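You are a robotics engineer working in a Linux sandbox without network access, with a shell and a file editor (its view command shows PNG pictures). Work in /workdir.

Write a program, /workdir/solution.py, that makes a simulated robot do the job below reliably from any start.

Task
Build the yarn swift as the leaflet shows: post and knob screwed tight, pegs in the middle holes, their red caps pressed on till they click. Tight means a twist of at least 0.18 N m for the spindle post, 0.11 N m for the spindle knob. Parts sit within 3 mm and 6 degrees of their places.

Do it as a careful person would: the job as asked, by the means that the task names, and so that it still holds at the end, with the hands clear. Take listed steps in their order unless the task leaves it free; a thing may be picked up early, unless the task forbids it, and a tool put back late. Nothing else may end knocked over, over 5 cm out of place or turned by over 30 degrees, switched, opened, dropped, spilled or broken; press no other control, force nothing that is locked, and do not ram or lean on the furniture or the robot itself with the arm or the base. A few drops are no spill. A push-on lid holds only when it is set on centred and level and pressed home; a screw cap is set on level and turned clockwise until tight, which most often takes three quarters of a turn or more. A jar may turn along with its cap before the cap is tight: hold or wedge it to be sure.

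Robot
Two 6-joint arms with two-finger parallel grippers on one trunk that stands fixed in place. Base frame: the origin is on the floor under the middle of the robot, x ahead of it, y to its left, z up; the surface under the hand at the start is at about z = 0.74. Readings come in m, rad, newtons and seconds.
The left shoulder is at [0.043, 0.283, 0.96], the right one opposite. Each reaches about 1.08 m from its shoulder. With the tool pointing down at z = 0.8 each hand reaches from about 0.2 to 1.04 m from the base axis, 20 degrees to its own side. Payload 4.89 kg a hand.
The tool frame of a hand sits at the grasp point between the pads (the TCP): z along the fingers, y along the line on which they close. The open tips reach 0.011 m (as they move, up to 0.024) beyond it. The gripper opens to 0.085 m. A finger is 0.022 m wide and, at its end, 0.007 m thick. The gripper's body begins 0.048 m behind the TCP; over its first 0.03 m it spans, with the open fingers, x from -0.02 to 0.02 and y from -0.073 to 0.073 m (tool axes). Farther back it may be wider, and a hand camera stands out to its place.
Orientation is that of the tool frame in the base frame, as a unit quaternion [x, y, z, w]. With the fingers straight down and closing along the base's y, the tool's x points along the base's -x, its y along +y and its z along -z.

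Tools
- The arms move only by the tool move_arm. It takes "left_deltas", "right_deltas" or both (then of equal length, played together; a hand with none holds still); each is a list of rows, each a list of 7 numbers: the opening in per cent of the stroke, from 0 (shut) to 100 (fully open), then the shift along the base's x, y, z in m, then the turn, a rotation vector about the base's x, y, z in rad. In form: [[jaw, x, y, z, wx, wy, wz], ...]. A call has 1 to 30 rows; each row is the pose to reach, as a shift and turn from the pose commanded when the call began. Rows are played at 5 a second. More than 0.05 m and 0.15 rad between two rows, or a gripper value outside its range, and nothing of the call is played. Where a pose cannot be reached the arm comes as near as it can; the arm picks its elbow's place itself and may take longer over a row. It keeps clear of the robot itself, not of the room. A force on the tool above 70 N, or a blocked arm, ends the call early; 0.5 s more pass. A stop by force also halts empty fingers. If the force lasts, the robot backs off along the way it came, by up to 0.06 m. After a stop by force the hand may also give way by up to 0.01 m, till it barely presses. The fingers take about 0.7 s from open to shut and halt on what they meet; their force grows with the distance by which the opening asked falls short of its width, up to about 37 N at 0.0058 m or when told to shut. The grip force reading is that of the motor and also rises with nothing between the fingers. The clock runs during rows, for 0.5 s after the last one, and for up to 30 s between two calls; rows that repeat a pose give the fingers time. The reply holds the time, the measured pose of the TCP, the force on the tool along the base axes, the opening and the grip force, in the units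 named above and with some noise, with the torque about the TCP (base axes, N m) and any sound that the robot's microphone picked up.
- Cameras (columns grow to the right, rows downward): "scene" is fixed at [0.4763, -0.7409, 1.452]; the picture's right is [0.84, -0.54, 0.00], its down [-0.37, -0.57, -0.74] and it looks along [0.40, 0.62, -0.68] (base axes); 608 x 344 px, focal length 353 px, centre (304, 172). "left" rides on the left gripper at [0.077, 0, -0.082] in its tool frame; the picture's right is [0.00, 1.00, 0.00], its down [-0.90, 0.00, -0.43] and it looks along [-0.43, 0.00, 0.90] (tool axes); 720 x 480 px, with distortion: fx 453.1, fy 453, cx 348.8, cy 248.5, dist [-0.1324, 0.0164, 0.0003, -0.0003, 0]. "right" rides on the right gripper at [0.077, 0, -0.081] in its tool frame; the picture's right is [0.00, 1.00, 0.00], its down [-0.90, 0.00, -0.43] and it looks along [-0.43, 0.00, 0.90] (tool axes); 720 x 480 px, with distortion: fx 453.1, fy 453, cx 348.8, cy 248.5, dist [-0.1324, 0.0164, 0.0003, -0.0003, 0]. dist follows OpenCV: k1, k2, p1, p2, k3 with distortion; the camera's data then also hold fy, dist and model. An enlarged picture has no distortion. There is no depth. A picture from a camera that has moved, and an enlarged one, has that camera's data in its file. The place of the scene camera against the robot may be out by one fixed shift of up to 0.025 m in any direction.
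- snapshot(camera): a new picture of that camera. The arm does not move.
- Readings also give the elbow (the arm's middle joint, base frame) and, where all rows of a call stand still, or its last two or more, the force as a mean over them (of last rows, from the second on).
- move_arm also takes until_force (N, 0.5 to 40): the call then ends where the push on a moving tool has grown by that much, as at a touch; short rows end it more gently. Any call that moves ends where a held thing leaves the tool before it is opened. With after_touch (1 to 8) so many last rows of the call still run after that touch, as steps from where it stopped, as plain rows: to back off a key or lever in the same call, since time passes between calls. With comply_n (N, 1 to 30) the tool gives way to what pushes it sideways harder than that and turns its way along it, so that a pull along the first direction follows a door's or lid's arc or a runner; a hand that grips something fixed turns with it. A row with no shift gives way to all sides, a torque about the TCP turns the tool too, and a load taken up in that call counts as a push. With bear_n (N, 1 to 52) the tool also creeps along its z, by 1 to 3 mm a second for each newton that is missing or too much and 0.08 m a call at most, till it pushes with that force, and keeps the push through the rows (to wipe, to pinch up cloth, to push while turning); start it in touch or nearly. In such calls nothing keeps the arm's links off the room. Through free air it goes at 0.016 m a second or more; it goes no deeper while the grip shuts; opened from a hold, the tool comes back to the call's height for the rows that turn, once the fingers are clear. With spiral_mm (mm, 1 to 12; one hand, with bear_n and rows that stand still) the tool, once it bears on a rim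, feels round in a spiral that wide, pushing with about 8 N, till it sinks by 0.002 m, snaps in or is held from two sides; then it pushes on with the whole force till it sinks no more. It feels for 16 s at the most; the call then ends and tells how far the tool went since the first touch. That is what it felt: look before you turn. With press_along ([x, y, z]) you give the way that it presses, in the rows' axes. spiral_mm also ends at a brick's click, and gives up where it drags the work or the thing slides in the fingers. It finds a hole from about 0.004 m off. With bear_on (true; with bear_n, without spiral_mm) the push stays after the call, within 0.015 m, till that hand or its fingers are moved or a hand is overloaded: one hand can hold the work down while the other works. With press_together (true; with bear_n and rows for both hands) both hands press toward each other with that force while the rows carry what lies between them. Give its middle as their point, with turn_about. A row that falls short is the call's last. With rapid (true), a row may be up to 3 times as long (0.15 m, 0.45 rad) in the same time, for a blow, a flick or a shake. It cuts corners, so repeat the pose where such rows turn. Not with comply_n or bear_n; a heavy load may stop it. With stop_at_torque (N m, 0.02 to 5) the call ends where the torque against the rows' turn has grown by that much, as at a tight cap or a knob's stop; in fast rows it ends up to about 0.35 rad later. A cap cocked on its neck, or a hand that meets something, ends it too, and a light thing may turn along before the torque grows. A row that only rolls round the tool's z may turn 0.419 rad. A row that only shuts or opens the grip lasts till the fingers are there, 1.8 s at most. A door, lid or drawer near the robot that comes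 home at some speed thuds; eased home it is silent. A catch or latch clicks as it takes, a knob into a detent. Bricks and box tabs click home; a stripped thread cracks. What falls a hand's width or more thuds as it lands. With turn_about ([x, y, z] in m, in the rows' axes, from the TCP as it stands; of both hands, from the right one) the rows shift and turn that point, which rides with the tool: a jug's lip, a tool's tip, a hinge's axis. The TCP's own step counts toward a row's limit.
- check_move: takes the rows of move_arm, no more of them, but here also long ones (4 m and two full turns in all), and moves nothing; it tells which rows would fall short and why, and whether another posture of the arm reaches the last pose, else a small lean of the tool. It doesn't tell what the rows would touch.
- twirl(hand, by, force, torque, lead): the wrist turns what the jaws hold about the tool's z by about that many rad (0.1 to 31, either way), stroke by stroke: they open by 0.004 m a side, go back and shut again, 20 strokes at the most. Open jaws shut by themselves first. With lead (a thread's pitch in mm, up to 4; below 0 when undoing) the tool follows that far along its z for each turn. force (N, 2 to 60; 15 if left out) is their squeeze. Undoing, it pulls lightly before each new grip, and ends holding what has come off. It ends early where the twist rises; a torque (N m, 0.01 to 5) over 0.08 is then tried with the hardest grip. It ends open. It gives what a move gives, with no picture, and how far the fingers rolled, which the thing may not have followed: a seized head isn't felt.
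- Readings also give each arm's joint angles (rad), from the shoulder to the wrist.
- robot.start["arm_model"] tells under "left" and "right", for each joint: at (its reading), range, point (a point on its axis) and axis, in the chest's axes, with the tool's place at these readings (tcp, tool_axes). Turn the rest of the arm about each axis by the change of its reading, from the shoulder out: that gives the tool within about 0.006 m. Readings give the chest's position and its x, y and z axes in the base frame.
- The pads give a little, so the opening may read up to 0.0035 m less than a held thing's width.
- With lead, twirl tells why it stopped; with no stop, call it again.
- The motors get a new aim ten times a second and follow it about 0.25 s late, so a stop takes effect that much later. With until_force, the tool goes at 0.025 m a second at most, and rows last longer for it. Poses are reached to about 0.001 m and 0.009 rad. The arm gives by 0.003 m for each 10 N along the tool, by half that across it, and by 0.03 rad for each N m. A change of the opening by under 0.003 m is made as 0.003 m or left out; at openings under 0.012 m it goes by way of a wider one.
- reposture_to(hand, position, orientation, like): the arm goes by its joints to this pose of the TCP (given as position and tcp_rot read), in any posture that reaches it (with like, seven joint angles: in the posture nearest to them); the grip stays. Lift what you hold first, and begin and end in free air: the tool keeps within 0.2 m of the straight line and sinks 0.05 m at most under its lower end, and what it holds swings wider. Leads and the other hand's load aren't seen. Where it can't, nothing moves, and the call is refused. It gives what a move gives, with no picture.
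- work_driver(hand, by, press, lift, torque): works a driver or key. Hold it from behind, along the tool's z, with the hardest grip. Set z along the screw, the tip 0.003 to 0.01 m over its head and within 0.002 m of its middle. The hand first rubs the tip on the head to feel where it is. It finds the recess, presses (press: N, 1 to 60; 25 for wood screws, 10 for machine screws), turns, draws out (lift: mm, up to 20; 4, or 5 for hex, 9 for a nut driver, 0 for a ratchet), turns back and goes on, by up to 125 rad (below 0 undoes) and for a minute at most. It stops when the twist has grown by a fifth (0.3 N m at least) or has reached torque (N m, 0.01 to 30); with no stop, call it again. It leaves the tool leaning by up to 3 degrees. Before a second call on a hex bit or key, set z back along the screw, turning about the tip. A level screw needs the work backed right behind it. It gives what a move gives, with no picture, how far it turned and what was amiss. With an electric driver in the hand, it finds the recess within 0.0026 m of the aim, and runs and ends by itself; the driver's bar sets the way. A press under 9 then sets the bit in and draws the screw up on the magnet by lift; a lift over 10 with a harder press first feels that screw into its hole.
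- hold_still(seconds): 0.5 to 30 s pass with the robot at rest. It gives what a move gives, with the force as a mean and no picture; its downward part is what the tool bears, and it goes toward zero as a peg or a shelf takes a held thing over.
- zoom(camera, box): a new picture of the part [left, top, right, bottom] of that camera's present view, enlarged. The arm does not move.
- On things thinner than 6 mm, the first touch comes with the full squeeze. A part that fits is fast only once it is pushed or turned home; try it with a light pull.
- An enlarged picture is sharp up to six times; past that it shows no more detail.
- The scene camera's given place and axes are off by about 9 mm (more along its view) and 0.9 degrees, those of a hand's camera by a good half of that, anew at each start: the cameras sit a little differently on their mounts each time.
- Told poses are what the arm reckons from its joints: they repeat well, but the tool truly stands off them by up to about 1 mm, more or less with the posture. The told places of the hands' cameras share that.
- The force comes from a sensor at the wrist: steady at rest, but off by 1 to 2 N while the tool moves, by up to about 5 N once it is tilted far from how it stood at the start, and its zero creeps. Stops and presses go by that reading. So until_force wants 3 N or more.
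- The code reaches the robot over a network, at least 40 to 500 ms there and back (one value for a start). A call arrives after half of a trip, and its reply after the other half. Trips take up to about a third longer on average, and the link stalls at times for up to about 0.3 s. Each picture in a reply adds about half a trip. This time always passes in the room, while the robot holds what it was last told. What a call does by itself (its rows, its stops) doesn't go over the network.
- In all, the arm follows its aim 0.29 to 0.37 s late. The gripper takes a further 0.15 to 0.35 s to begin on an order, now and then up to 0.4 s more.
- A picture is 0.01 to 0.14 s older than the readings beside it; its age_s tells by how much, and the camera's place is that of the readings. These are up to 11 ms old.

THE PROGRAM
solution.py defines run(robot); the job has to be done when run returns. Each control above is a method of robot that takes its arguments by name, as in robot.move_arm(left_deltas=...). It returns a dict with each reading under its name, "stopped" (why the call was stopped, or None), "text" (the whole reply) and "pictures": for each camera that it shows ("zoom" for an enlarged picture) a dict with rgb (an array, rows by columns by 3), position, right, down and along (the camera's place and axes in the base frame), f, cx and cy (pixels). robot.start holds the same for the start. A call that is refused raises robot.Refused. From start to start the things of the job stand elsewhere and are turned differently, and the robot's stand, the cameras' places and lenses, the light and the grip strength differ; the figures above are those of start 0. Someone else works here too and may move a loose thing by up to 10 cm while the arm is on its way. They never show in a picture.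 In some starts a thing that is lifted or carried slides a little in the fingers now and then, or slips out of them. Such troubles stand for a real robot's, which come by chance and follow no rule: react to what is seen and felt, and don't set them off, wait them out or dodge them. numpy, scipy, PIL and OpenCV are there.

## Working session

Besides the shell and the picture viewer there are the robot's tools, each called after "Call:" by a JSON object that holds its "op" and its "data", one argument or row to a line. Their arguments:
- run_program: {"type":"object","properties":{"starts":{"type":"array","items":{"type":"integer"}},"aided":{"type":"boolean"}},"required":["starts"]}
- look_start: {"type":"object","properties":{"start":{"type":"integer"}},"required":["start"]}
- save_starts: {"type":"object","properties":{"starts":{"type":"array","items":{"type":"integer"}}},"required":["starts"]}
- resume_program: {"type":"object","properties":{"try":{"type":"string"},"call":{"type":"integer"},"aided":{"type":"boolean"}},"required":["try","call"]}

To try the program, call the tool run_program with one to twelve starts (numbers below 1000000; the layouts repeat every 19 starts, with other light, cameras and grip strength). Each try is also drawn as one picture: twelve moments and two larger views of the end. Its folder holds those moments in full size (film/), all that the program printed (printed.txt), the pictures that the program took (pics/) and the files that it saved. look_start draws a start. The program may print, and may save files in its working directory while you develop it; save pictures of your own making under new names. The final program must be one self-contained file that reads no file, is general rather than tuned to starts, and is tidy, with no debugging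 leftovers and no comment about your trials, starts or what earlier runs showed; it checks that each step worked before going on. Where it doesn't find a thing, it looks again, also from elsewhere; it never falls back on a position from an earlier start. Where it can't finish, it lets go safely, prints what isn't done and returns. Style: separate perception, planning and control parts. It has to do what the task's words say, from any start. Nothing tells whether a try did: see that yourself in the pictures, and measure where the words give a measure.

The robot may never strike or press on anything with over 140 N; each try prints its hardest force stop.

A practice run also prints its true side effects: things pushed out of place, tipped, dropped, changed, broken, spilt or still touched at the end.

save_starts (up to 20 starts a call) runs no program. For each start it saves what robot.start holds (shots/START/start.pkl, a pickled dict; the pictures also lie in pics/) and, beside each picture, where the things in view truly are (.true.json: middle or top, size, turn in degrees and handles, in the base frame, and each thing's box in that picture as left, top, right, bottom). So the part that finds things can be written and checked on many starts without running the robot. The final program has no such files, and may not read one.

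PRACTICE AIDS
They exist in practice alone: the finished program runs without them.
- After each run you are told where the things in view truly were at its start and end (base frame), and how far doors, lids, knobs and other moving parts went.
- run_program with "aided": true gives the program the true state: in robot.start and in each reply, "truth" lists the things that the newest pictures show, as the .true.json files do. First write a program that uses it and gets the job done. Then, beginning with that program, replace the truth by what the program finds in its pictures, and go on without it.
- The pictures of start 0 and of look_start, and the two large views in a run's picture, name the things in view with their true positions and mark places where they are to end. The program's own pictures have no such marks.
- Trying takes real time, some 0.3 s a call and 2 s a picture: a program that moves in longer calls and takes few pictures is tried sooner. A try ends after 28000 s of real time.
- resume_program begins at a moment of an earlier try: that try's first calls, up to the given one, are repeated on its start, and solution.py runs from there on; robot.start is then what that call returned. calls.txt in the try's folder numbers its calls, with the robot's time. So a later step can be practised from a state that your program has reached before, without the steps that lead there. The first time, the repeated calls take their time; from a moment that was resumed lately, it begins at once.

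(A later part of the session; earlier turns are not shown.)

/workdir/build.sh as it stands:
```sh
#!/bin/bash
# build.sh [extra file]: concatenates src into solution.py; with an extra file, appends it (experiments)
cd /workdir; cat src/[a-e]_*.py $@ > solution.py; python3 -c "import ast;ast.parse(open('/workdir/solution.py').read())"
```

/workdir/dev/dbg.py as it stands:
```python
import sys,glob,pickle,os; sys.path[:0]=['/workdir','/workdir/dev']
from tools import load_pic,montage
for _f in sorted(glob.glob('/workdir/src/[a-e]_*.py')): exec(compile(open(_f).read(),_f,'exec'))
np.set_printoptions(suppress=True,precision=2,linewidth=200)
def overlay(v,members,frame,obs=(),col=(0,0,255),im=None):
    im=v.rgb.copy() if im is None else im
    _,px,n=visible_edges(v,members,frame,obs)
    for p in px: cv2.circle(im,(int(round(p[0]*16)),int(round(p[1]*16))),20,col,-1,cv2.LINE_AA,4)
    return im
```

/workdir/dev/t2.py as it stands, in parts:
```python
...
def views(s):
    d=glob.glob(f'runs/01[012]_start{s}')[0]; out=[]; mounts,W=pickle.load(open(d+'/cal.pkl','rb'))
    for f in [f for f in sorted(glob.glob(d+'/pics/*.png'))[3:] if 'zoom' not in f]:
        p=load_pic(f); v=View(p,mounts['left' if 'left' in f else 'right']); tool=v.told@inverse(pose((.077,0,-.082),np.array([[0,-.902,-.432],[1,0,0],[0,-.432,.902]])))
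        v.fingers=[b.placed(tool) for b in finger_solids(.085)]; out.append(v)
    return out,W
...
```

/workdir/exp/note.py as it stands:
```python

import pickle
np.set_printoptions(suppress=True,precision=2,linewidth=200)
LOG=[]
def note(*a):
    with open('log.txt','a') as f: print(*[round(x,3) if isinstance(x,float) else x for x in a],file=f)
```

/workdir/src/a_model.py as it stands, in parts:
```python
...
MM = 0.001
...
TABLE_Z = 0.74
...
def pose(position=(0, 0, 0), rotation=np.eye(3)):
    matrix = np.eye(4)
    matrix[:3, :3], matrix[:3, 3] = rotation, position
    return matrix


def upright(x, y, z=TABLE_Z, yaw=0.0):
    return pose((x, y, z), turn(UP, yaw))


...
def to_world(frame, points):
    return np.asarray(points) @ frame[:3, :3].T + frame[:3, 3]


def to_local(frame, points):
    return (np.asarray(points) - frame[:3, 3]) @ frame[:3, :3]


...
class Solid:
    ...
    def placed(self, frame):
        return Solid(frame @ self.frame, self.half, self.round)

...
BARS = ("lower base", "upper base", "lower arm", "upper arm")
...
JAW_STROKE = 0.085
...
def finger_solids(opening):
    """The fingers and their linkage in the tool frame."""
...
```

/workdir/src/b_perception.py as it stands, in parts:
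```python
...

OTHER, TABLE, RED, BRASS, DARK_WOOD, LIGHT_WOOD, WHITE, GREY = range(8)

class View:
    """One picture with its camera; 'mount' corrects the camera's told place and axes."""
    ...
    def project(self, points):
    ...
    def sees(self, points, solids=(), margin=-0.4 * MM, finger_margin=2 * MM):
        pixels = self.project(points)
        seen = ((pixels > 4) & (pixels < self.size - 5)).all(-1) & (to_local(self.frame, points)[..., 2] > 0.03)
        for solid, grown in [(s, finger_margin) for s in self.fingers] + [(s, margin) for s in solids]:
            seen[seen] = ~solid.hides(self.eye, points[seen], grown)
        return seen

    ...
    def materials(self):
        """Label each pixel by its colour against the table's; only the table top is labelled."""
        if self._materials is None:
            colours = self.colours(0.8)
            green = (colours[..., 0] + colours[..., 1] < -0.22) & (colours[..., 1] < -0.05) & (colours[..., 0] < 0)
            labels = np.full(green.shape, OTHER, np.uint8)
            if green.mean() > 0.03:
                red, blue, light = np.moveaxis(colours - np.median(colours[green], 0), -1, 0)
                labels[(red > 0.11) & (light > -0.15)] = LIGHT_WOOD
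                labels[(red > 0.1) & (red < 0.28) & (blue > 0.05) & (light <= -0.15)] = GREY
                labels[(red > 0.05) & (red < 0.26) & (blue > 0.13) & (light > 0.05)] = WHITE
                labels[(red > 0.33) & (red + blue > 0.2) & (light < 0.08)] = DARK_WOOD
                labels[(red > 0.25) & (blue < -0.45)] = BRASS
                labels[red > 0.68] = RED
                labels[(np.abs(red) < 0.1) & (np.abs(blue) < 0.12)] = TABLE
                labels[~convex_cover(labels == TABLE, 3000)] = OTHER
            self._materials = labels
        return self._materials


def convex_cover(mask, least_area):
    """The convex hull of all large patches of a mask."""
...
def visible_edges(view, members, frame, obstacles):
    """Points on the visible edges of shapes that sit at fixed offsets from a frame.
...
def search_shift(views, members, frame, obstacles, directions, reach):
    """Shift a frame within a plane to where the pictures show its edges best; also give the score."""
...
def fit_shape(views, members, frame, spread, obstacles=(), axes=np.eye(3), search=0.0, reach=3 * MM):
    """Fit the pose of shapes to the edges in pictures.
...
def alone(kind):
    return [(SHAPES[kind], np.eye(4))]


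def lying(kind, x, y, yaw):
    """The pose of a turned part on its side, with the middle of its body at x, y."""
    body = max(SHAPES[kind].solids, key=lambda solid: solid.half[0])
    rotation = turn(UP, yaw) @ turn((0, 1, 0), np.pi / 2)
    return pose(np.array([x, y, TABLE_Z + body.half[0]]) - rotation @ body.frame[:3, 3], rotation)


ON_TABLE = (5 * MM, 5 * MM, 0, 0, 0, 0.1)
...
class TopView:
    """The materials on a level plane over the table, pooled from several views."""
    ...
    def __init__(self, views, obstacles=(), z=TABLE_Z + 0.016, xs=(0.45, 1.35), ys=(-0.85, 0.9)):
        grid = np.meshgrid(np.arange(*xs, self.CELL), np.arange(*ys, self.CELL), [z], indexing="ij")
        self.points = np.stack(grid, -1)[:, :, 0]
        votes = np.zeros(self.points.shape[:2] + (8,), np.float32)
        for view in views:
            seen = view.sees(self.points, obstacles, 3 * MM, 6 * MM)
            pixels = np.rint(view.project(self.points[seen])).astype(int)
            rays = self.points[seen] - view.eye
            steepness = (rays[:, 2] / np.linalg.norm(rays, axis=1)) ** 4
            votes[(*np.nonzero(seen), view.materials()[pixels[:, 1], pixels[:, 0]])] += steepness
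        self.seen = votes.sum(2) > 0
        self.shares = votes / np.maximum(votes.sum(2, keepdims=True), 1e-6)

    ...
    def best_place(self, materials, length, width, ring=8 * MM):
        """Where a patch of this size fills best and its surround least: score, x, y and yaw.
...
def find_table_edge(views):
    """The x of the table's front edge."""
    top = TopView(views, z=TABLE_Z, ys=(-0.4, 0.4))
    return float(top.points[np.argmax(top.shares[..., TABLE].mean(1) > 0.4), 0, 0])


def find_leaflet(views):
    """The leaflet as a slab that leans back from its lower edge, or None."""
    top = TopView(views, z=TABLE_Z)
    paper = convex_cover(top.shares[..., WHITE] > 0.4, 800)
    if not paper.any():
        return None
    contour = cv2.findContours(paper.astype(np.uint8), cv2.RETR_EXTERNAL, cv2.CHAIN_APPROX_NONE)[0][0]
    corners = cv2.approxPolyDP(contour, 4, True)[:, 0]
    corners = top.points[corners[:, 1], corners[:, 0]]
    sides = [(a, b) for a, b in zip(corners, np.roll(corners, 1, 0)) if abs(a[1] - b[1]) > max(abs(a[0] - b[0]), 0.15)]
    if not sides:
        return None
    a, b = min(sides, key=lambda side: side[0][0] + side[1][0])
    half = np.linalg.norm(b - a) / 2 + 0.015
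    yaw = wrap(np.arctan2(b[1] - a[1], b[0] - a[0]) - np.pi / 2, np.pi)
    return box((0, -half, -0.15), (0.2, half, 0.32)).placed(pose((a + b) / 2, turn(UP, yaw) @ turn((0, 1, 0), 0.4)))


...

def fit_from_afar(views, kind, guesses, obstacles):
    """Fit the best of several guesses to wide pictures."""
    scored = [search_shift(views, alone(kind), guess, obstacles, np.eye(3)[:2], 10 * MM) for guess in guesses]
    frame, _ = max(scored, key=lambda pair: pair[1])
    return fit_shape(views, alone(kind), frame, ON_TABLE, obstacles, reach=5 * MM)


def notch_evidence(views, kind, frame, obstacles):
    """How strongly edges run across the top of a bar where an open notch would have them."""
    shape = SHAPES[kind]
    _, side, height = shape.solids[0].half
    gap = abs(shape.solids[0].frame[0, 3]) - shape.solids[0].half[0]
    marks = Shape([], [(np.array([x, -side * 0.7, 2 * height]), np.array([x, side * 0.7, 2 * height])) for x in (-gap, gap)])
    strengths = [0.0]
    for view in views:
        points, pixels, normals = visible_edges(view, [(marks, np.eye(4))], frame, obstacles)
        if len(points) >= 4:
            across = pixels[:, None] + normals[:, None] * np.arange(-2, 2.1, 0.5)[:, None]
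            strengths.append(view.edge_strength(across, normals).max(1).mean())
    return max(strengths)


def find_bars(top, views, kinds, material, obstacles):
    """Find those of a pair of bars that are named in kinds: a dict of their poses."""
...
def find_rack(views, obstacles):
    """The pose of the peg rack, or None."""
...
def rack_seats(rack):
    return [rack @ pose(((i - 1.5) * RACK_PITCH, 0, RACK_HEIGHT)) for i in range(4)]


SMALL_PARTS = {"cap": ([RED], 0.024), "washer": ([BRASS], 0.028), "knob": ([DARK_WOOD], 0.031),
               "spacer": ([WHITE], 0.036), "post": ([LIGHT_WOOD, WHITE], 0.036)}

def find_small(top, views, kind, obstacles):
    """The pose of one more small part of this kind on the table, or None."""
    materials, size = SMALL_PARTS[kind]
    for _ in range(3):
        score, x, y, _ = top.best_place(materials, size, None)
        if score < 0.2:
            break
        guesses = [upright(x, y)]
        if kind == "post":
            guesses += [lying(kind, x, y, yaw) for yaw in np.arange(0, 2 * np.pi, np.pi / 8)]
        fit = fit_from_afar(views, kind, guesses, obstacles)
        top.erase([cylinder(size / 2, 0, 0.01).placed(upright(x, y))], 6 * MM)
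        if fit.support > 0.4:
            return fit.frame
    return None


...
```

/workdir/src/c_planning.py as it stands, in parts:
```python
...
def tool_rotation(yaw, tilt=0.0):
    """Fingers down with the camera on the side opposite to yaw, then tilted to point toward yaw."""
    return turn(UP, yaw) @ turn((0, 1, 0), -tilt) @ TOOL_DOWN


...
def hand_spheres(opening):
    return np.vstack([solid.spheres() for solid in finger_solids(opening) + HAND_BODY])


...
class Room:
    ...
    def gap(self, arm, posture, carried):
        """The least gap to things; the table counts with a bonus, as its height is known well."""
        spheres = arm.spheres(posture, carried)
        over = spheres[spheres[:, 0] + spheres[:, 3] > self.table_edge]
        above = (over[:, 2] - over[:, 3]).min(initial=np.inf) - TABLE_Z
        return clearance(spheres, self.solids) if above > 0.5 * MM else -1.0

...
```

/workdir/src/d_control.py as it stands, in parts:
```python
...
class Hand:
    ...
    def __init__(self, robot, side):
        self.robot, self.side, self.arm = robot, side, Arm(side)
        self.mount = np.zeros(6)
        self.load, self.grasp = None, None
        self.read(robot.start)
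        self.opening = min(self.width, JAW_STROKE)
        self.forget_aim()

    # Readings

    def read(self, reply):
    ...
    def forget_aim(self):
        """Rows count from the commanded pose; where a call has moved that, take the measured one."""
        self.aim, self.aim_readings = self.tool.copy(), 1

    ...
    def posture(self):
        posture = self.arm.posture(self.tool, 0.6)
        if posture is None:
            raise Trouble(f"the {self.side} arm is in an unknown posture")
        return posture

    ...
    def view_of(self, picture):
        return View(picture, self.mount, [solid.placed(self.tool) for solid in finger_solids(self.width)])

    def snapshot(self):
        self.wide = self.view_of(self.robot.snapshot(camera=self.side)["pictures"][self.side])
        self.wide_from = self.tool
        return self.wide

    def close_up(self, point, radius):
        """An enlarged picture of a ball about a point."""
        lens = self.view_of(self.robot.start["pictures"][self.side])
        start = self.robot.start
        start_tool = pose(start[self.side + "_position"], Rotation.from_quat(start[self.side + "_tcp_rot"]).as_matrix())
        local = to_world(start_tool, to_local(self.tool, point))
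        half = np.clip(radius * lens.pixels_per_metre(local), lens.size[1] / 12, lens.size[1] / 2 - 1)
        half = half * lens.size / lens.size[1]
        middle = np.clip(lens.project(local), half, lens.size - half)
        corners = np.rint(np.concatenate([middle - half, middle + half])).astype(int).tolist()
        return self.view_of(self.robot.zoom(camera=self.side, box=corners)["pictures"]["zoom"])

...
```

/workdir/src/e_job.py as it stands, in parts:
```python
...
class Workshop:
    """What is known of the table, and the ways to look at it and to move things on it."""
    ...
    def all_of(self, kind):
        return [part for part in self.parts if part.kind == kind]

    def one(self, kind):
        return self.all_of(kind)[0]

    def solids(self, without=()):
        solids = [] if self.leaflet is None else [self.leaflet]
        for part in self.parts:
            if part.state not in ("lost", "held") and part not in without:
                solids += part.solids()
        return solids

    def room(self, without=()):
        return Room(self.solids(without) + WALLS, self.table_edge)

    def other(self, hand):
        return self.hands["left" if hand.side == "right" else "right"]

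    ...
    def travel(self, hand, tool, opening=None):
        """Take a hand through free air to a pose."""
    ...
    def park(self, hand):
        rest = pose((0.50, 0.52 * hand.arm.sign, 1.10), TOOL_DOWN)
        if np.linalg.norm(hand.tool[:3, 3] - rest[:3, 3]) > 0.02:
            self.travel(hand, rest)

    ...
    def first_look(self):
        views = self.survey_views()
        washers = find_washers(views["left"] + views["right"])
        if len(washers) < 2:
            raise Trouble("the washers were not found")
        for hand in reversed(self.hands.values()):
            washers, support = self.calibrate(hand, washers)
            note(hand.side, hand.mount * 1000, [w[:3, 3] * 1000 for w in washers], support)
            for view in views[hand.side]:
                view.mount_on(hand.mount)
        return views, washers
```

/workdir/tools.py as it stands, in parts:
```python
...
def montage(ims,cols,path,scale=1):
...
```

View /tmp/a.png

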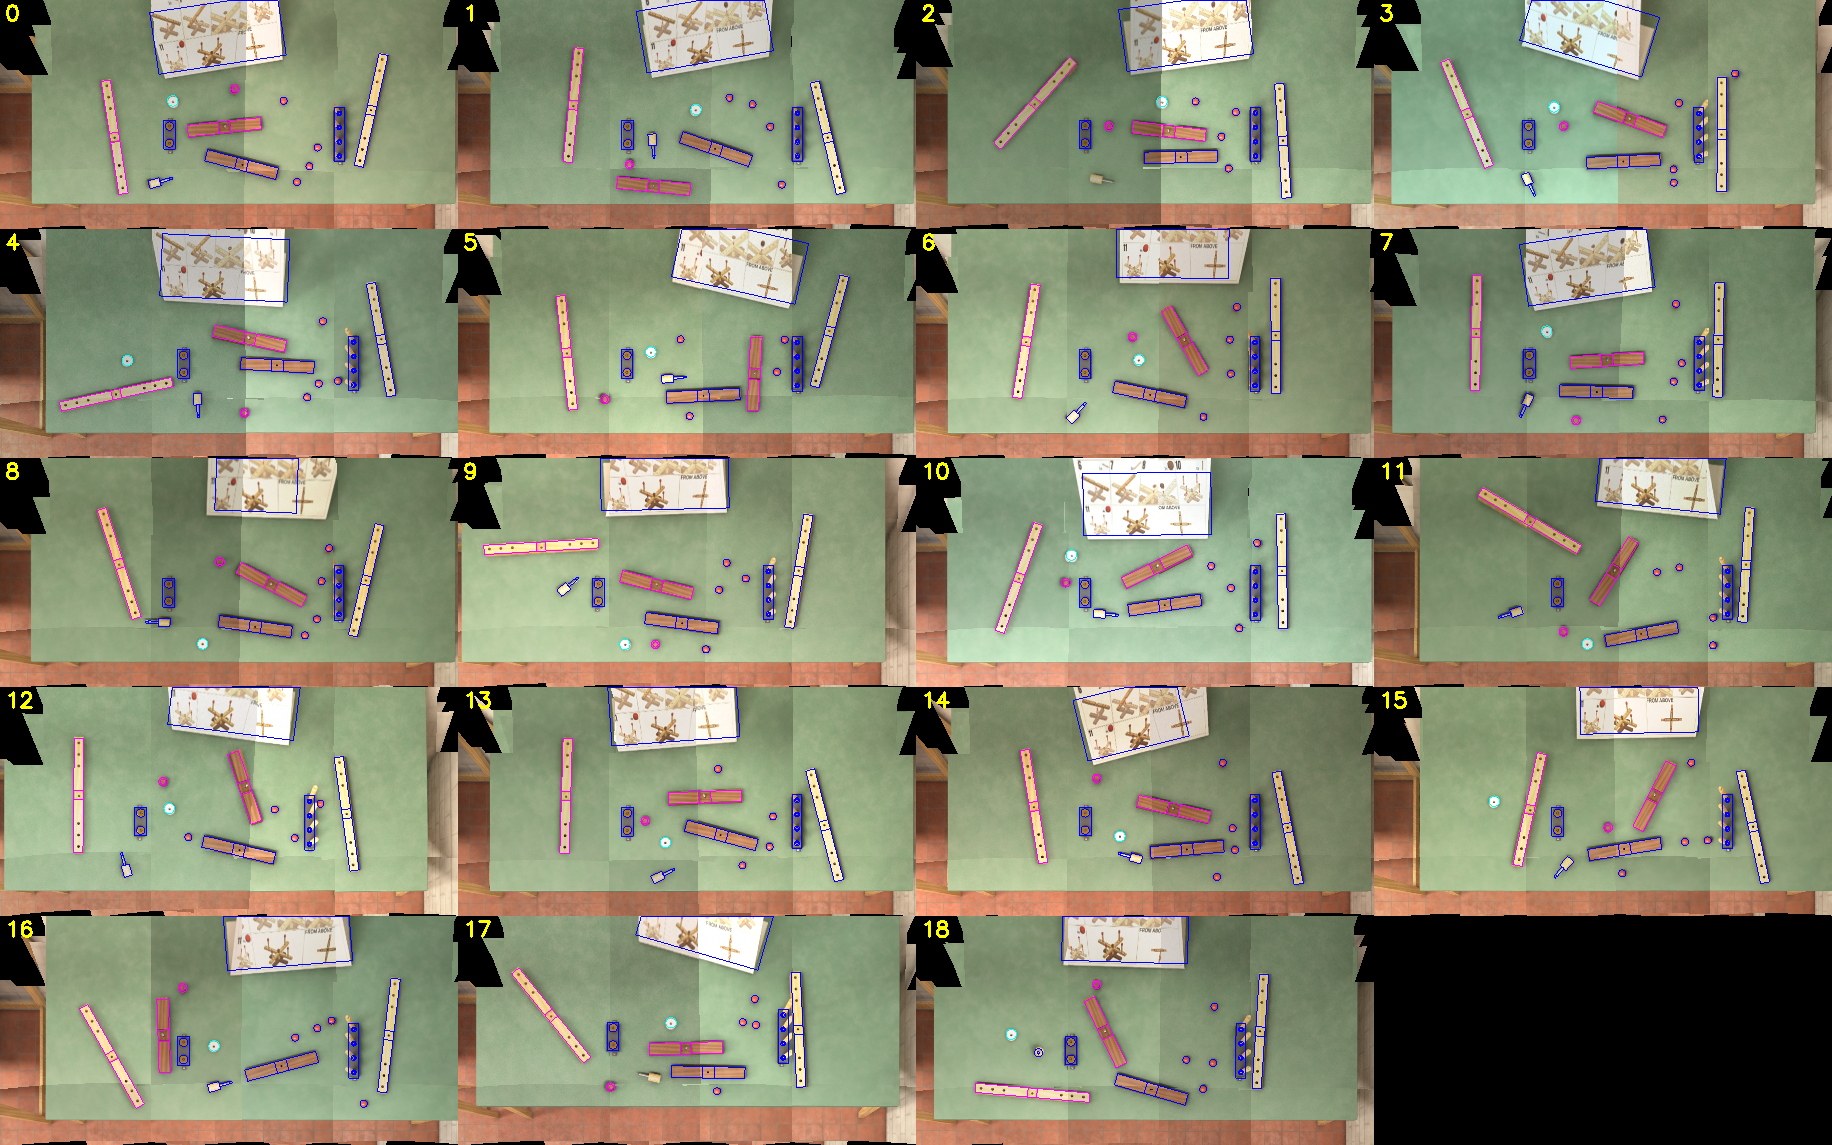

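```bash
cd /workdir && python3 - <<'E'
s=open('src/b_perception.py').read()
s=s.replace("OTHER, TABLE, RED, BRASS, DARK_WOOD, LIGHT_WOOD, WHITE, GREY = range(8)","OFF_TABLE, TABLE, RED, BRASS, DARK_WOOD, LIGHT_WOOD, WHITE, GREY, OTHER = range(9)")
s=s.replace("labels = np.full(green.shape, OTHER, np.uint8)\n            if green.mean() > 0.03:\n","labels = np.full(green.shape, OFF_TABLE, np.uint8)\n            if green.mean() > 0.03:\n                labels[:] = OTHER\n")
s=s.replace("labels[~convex_cover(labels == TABLE, 3000)] = OTHER","labels[~convex_cover(labels == TABLE, 3000)] = OFF_TABLE")
s=s.replace("self.points.shape[:2] + (8,)","self.points.shape[:2] + (OTHER + 1,)")
old=s[s.index("def find_leaflet"):s.index("    if not paper.any():")]
s=s.replace(old,'''def find_leaflet(views):
    """The leaflet as a slab that leans back from its lower edge, or None."""
    top = TopView(views, z=TABLE_Z, xs=(0.8, 1.3), ys=(-0.65, 0.65))
    covered = (top.seen & (top.shares[..., TABLE] < 0.5)).astype(np.uint8)
    broad = cv2.morphologyEx(covered, cv2.MORPH_OPEN, cv2.getStructuringElement(cv2.MORPH_ELLIPSE, (31, 31)))
    paper = convex_cover(covered & cv2.dilate(broad, np.ones((9, 9), np.uint8)), 2000)
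''')
s=s.replace('"post": ([LIGHT_WOOD, WHITE], 0.036)}','"post": ([LIGHT_WOOD, WHITE, GREY, OTHER], 0.036)}')
open('src/b_perception.py','w').write(s)
E
cat > dev/t3.py <<'E'
from t2 import *
for s in map(int,sys.argv[1:]):
    V,W=views(s)
    ims=[]
    pal=np.array([[0,0,0],[0,90,0],[255,0,0],[255,255,0],[120,60,0],[230,190,120],[255,255,255],[120,120,160],[255,0,255]],np.uint8)
    for i in (2,3,6,7): ims+=[V[i].rgb,pal[V[i].materials()]]
    montage(ims,4,f'/tmp/m{s}.png',0.6)
E
python3 dev/t3.py 2 17 && python3 -c "
import sys; sys.path[:0]=['/workdir']
from tools import *
montage(['/tmp/m2.png','/tmp/m17.png'],1,'/tmp/a.png')"
```

```text
(no output)
```

View /tmp/a.png

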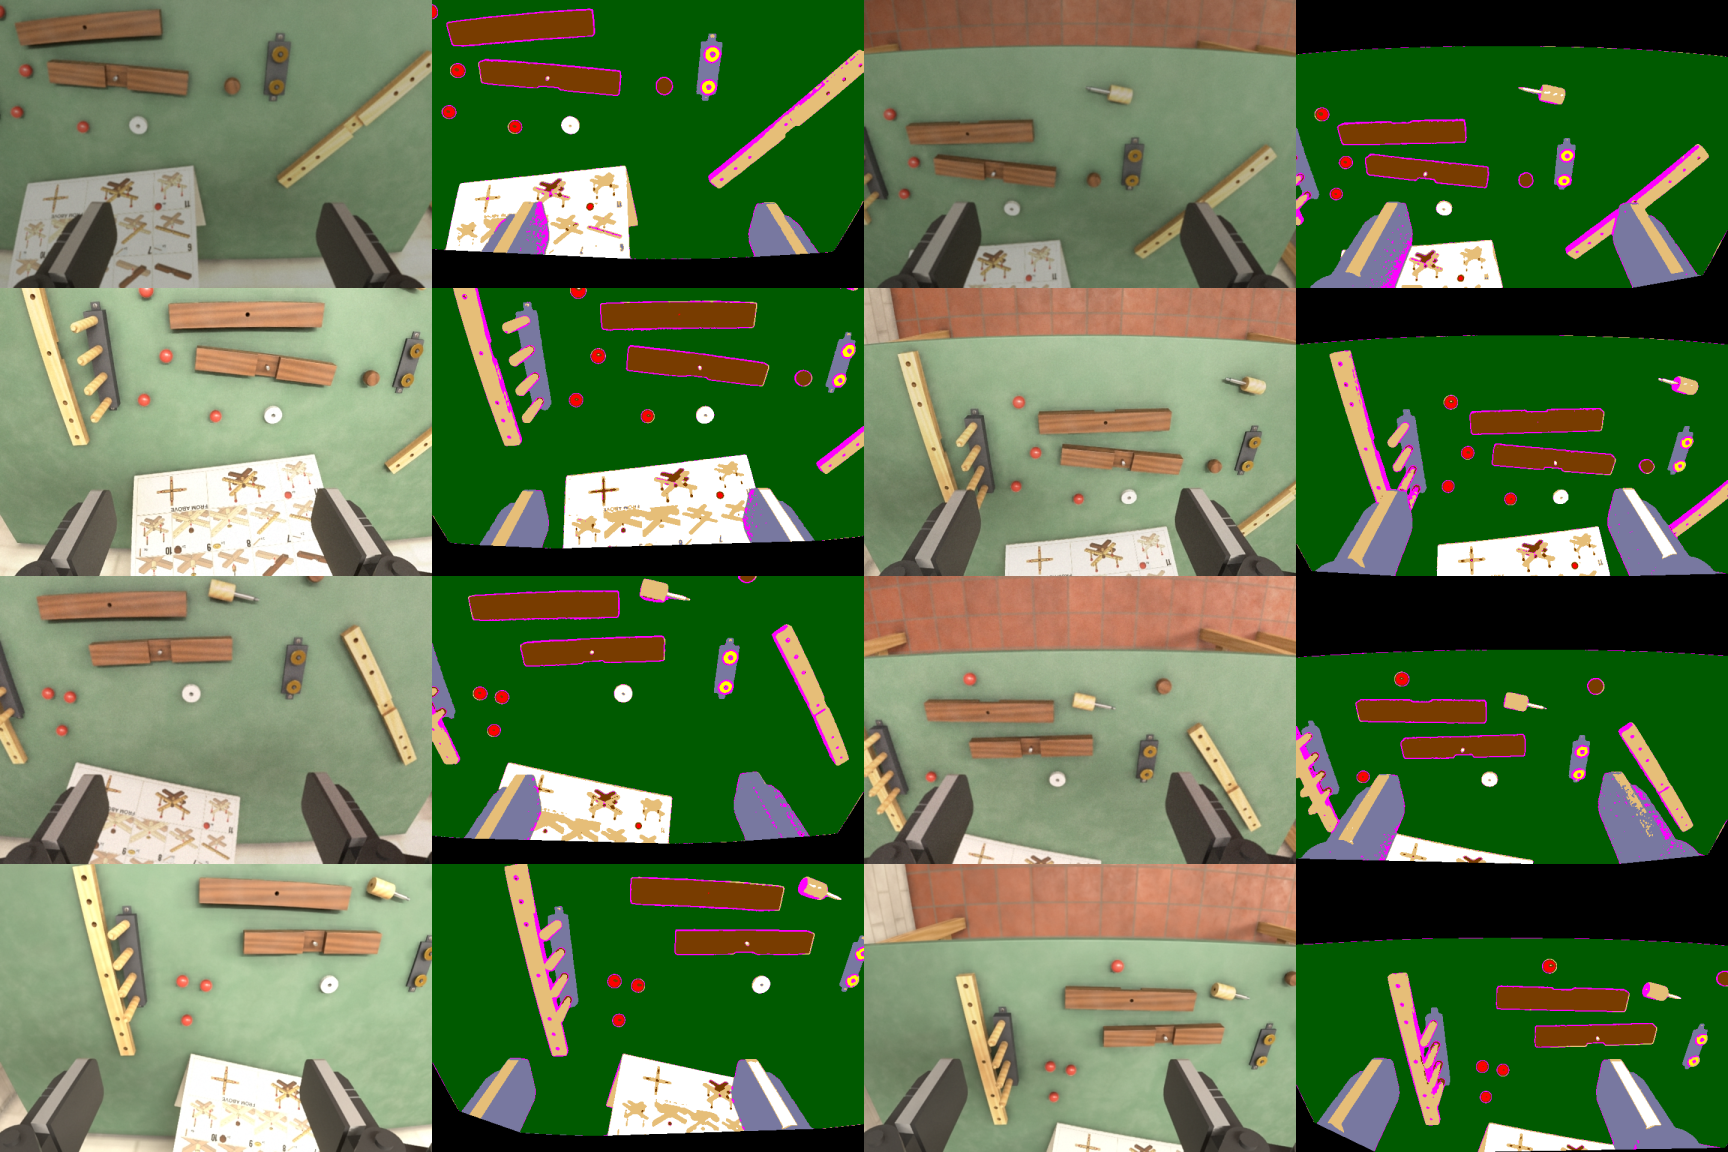

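```bash
cd /workdir && cat > dev/t4.py <<'E'
from t2 import *
ims=[]
for s,(x,y) in ((2,(0.67,0.2)),(17,(0.73,0.17)),(8,(0.73,0.28)),(1,(0.79,0.17))):
    V,W=views(s)
    top=TopView(V,xs=(x-.08,x+.08),ys=(y-.08,y+.08)); sc,x,y,_=top.best_place(*SMALL_PARTS['post'],None)
    G=[upright(x,y)]+[lying('post',x,y,yaw) for yaw in np.arange(0,2*np.pi,np.pi/8)]
    S=[search_shift(V,alone('post'),g,(),np.eye(3)[:2],10*MM) for g in G]
    print(s,sc,x,y,np.array([q[1] for q in S]))
    f=fit_from_afar(V,'post',G,()); print(f.support,f.frame[:3,3],f.frame[:3,2])
    k=0
    for v in V:
        c=v.project(f.frame[:3,3]).astype(int)
        if v.sees(f.frame[None,:3,3])[0] and min(c)>50 and k<4:
            big=cv2.resize(v.rgb,None,fx=4,fy=4,interpolation=cv2.INTER_CUBIC); _,px,n=visible_edges(v,alone('post'),f.frame,())
            for p in px: cv2.circle(big,tuple(np.rint((p+.5)*4-.5).astype(int)),1,(0,0,255),-1)
            ims.append(big[c[1]*4-200:c[1]*4+200,c[0]*4-200:c[0]*4+200]); k+=1
    ims+=[np.zeros((9,9,3),np.uint8)]*(4-k)
montage(ims,4,'/tmp/a.png',0.8)
E
python3 dev/t4.py
```

```text
2 0.7044621706008911 0.6749999999999983 0.2275000000000001 [0.1  0.05 0.05 0.07 0.14 0.14 0.08 0.06 0.07 0.06 0.06 0.08 0.16 0.17 0.08 0.05 0.06]
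0.36555891238670696 [0.68 0.24 0.75] [-0.09 -1.    0.  ]
17 0.7014097571372986 0.7349999999999982 0.15750000000000008 [0.12 0.08 0.06 0.08 0.18 0.15 0.08 0.07 0.08 0.08 0.08 0.1  0.16 0.16 0.1  0.07 0.06]
0.30634920634920637 [0.73 0.15 0.75] [0.35 0.94 0.  ]
8 0.6979202032089233 0.7249999999999984 0.2700000000000001 [0.12 0.12 0.07 0.08 0.16 0.21 0.12 0.09 0.09 0.09 0.08 0.09 0.12 0.16 0.09 0.07 0.1 ]
0.4204322200392927 [0.72 0.26 0.75] [0.03 1.   0.  ]
1 0.7142474055290222 0.8199999999999977 0.1725000000000001 [0.08 0.18 0.13 0.08 0.09 0.08 0.09 0.07 0.1  0.2  0.13 0.08 0.07 0.07 0.07 0.07 0.1 ]
0.5407407407407407 [0.83 0.17 0.75] [-1.   -0.09  0.  ]
```

View /tmp/a.png

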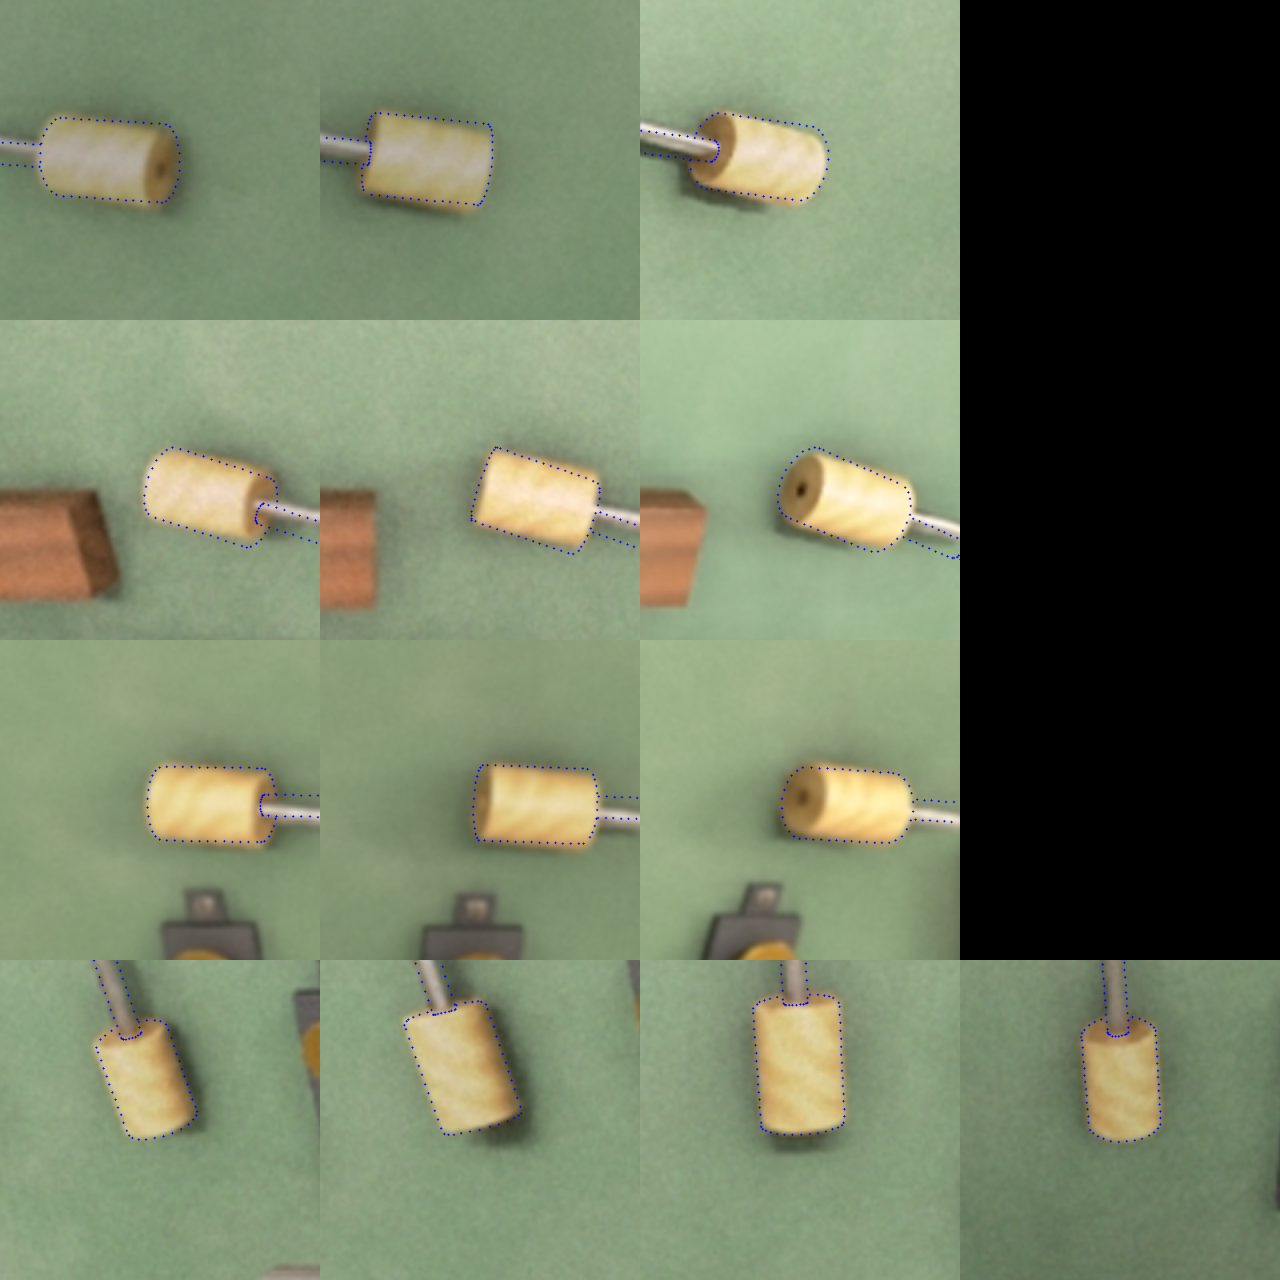

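```bash
cd /workdir && python3 - <<'E'
s=open('src/b_perception.py').read()
old=s[s.index("def fit_from_afar"):s.index("def notch_evidence")]
s=s.replace(old,'''def fit_from_afar(views, kind, guesses, obstacles):
    """Fit the likeliest of several guesses to wide pictures and give the best fit."""
    scored = [search_shift(views, alone(kind), guess, obstacles, np.eye(3)[:2], 10 * MM) for guess in guesses]
    likeliest = sorted(scored, key=lambda pair: -pair[1])[:4]
    return max((fit_shape(views, alone(kind), frame, ON_TABLE, obstacles, reach=4 * MM) for frame, _ in likeliest),
               key=lambda fit: fit.support)


''')
s=s.replace("np.arange(0, 2 * np.pi, np.pi / 8)]\n        fit = fit_from_afar","np.arange(0, 2 * np.pi, np.pi / 18)]\n        fit = fit_from_afar")
open('src/b_perception.py','w').write(s)

s=open('src/d_control.py').read()
s=s.replace('''        self.opening = min(self.width, JAW_STROKE)
        self.forget_aim()
''','''        self.opening = min(self.width, JAW_STROKE)
        self.forget_aim()
        self.first_picture, self.first_tool = robot.start["pictures"][side], self.tool
''')
old=s[s.index("    def snapshot(self):"):s.index("        half = np.clip(radius")]
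s=s.replace(old,'''    def snapshot(self):
        return self.view_of(self.robot.snapshot(camera=self.side)["pictures"][self.side])

    def close_up(self, point, radius):
        """An enlarged picture of a ball about a point."""
        lens = View(self.first_picture, self.mount)
        local = to_world(self.first_tool, to_local(self.tool, point))
''')
open('src/d_control.py','w').write(s)

s=open('src/e_job.py').read()
s=s.replace("        return views, washers\n",'''        views = views["left"] + views["right"]
        self.table_edge, self.leaflet = find_table_edge(views), find_leaflet(views)
        for part, frame in zip(self.all_of("washer"), washers):
            part.frame, part.state = frame, "loose"
        holder = self.one("holder")
        holder.frame, holder.state = upright(*(washers[0] + washers[1])[:2, 3] / 2), "fixed"
        rack = self.one("rack")
        rack.frame, rack.state = find_rack(views, self.solids()), "fixed"
        for part, frame in zip(self.all_of("peg"), rack_seats(rack.frame)):
            part.frame, part.state = frame, "loose"
        self.find_lost(views)

    def find_lost(self, views):
        known = self.solids()
        top = TopView(views, known)
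        for kinds, materials in ((BARS[:2], [DARK_WOOD]), (BARS[2:], [LIGHT_WOOD, WHITE])):
            lost = [kind for kind in kinds if self.one(kind).state == "lost"]
            for kind, frame in find_bars(top, views, lost, materials, known).items():
                self.one(kind).frame, self.one(kind).state = frame, "loose"
        for kind in SMALL_PARTS:
            for part in self.all_of(kind):
                if part.state == "lost":
                    part.frame = find_small(top, views, kind, known)
                    part.state = "lost" if part.frame is None else "loose"
''')
open('src/e_job.py','w').write(s)
E
cat > exp/e7.py <<'E'
def run(robot):
    w=Workshop(robot); w.first_look()
    shots=[]
    for part in [w.one(k) for k in ("post","spacer","lower base","lower arm","upper base","upper arm","knob","washer","rack")]+w.all_of("cap")[:2]+w.all_of("peg")[:1]:
        k=part.kind
        hs={'post':[(0.045,0.05)],'peg':[(0.07,0.025),(0.01,0.025)],'rack':[(0.02,0.12)],'washer':[(0,0.02),(-0.01,0.07)]}.get(k,[(0.012,0.022)])
        if k in BARS: hs=[(0.015,0.035)]
        c=to_world(part.frame,(0,0,hs[0][0]))
        hand=min(w.hands.values(),key=lambda h:np.linalg.norm(h.arm.shoulder-c))
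        w.park(w.other(hand)); n=0
        for yaw in np.arange(6)*np.pi/3:
            for tilt,d in itertools.product((-0.6,-0.3,0,0.3,0.6),(0.075,0.11,0.15)):
                R=tool_rotation(yaw,tilt); tool=pose(c-R@(0,0,d),R)
                if hand.arm.posture(tool) is not None and w.room().gap(hand.arm,hand.arm.posture(tool),hand_spheres(0.085))>0.015: break
            else: continue
            try: w.travel(hand,tool)
            except Trouble as e: note(k,e); continue
            for h,r in hs:
                v=hand.close_up(to_world(part.frame,(0,0,h)),r); n+=1
                shots.append((k,part.frame,dict(rgb=cv2.imencode('.png',v.rgb)[1],f=v.focal[0],cx=v.centre[0],cy=v.centre[1],position=v.frame[:3,3],right=v.frame[:3,0],down=v.frame[:3,1],along=v.frame[:3,2]),hand.tool))
        note(k,n)
    pickle.dump(shots,open('shots.pkl','wb'))
E
./build.sh exp/note.py exp/e7.py
```

```text
(no output)
```

Call:
{"op": "run_program", "data": {
  "starts": [18],
  "aided": true
}}

```text
start 18: the program ran to its end; ended at 458 s after 209 calls; force stops 0; side effects: none; picture: runs/013_start18/film.png
truly, at the start (base frame, m): 
truly, at the end (base frame, m):
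```

```bash
cd /workdir && cat runs/013_start18/log.txt | tail -12 | tr '\n' ';' && cat > dev/dims.py <<'E'
from dbg import *
def shots(d):
    out={}
    for k,fr,p,tool in pickle.load(open(d+'/shots.pkl','rb')):
        p['rgb']=cv2.imdecode(p['rgb'],1); v=View(p,fingers=[b.placed(tool) for b in finger_solids(.085)])
        out.setdefault((k,round(fr[0,3],3)),[fr,[]])[1].append(v)
    return out
if __name__=='__main__':
    S=shots('runs/013_start18'); ims=[]
    for (k,_),(fr,V) in S.items():
        f=fit_shape(V,alone(k),fr,(.005,.005,0,0,0,.1),search=.006); print(k,len(V),(f.frame-fr)[:3,3]*1000,round(f.support,2))
        if k in sys.argv[1:]: ims+=[overlay(v,alone(k),f.frame) for v in (V[:4] if k in('peg','washer') else V[::3])]
    montage(ims,4,'/tmp/a.png',0.66)
E
python3 dev/dims.py post spacer knob cap peg washer
```

```text
post 6;spacer 6;lower base 5;lower arm 6;upper base 6;upper arm 5;knob 3;washer 10;rack 5;cap 3;cap 5;peg 10;post 6 [-0.2   0.61  0.  ] 0.85
spacer 6 [-0.62  0.35  0.  ] 0.98
lower base 5 [0.46 0.65 0.  ] 0.78
lower arm 6 [-0.4   0.08  0.  ] 0.91
upper base 6 [-0.43 -0.82  0.  ] 0.82
upper arm 5 [1.28 0.72 0.  ] 0.94
knob 3 [-0.18  0.37  0.  ] 0.79
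washer 10 [-0.02 -0.04  0.  ] 0.88
rack 5 [-1.68  0.76  0.  ] 0.56
cap 3 [0.92 0.23 0.  ] 0.8
cap 5 [0.88 0.26 0.  ] 0.86
peg 10 [0.57 0.6  0.  ] 0.7
```

View /tmp/a.png

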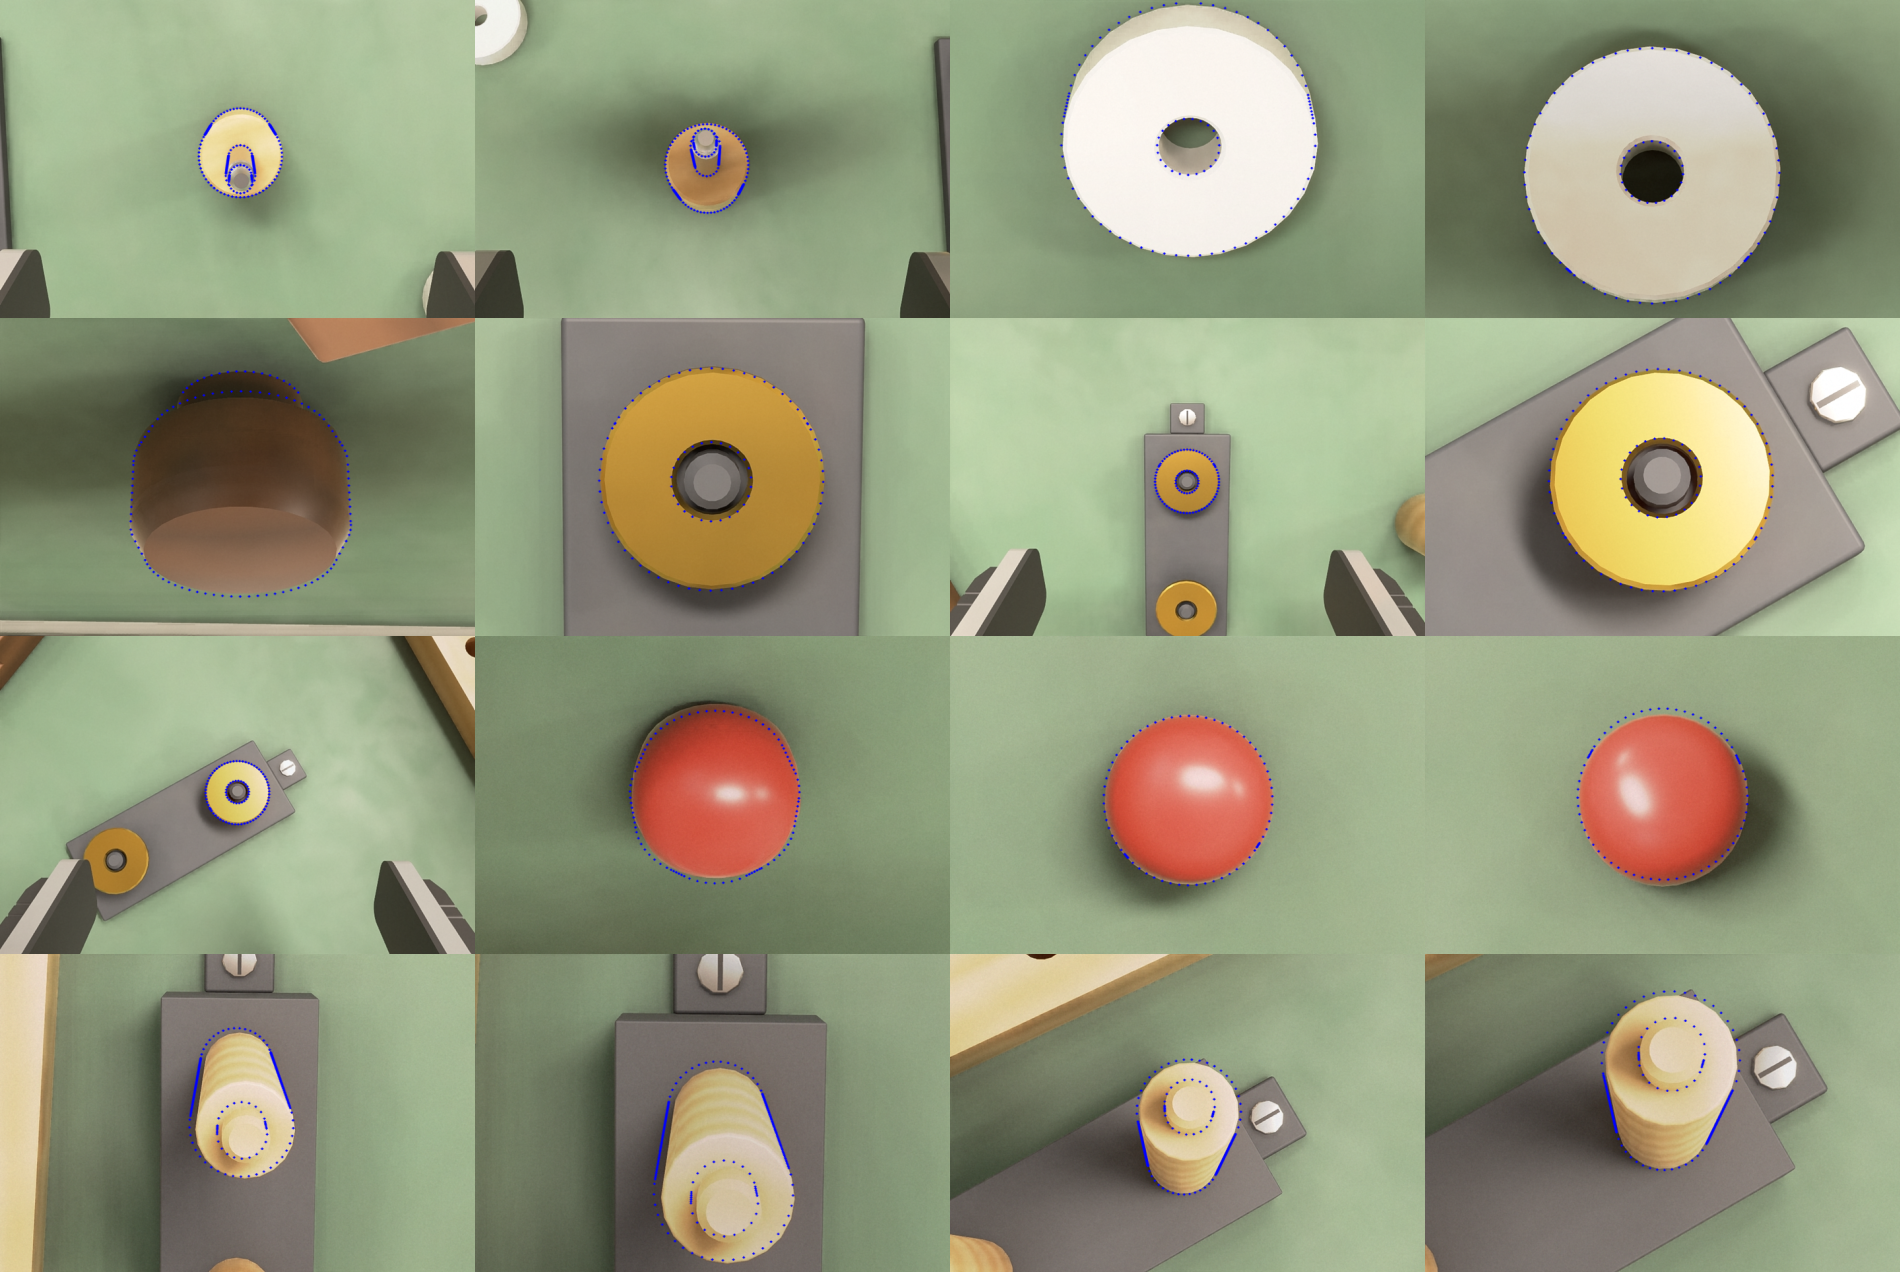

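```bash
cd /workdir && sed -i 's/(-0.6,-0.3,0,0.3,0.6),(0.075,0.11,0.15)/(0.6,0.4,0.2,0),(0.075,0.11,0.15)/' exp/e7.py && ./build.sh exp/note.py exp/e7.py
```

```text
(no output)
```

Call:
{"op": "run_program", "data": {
  "starts": [18],
  "aided": true
}}

```text
start 18: the program ran to its end; ended at 443 s after 204 calls; force stops 0; side effects: none; picture: runs/014_start18/film.png
truly, at the start (base frame, m): 
truly, at the end (base frame, m):
```

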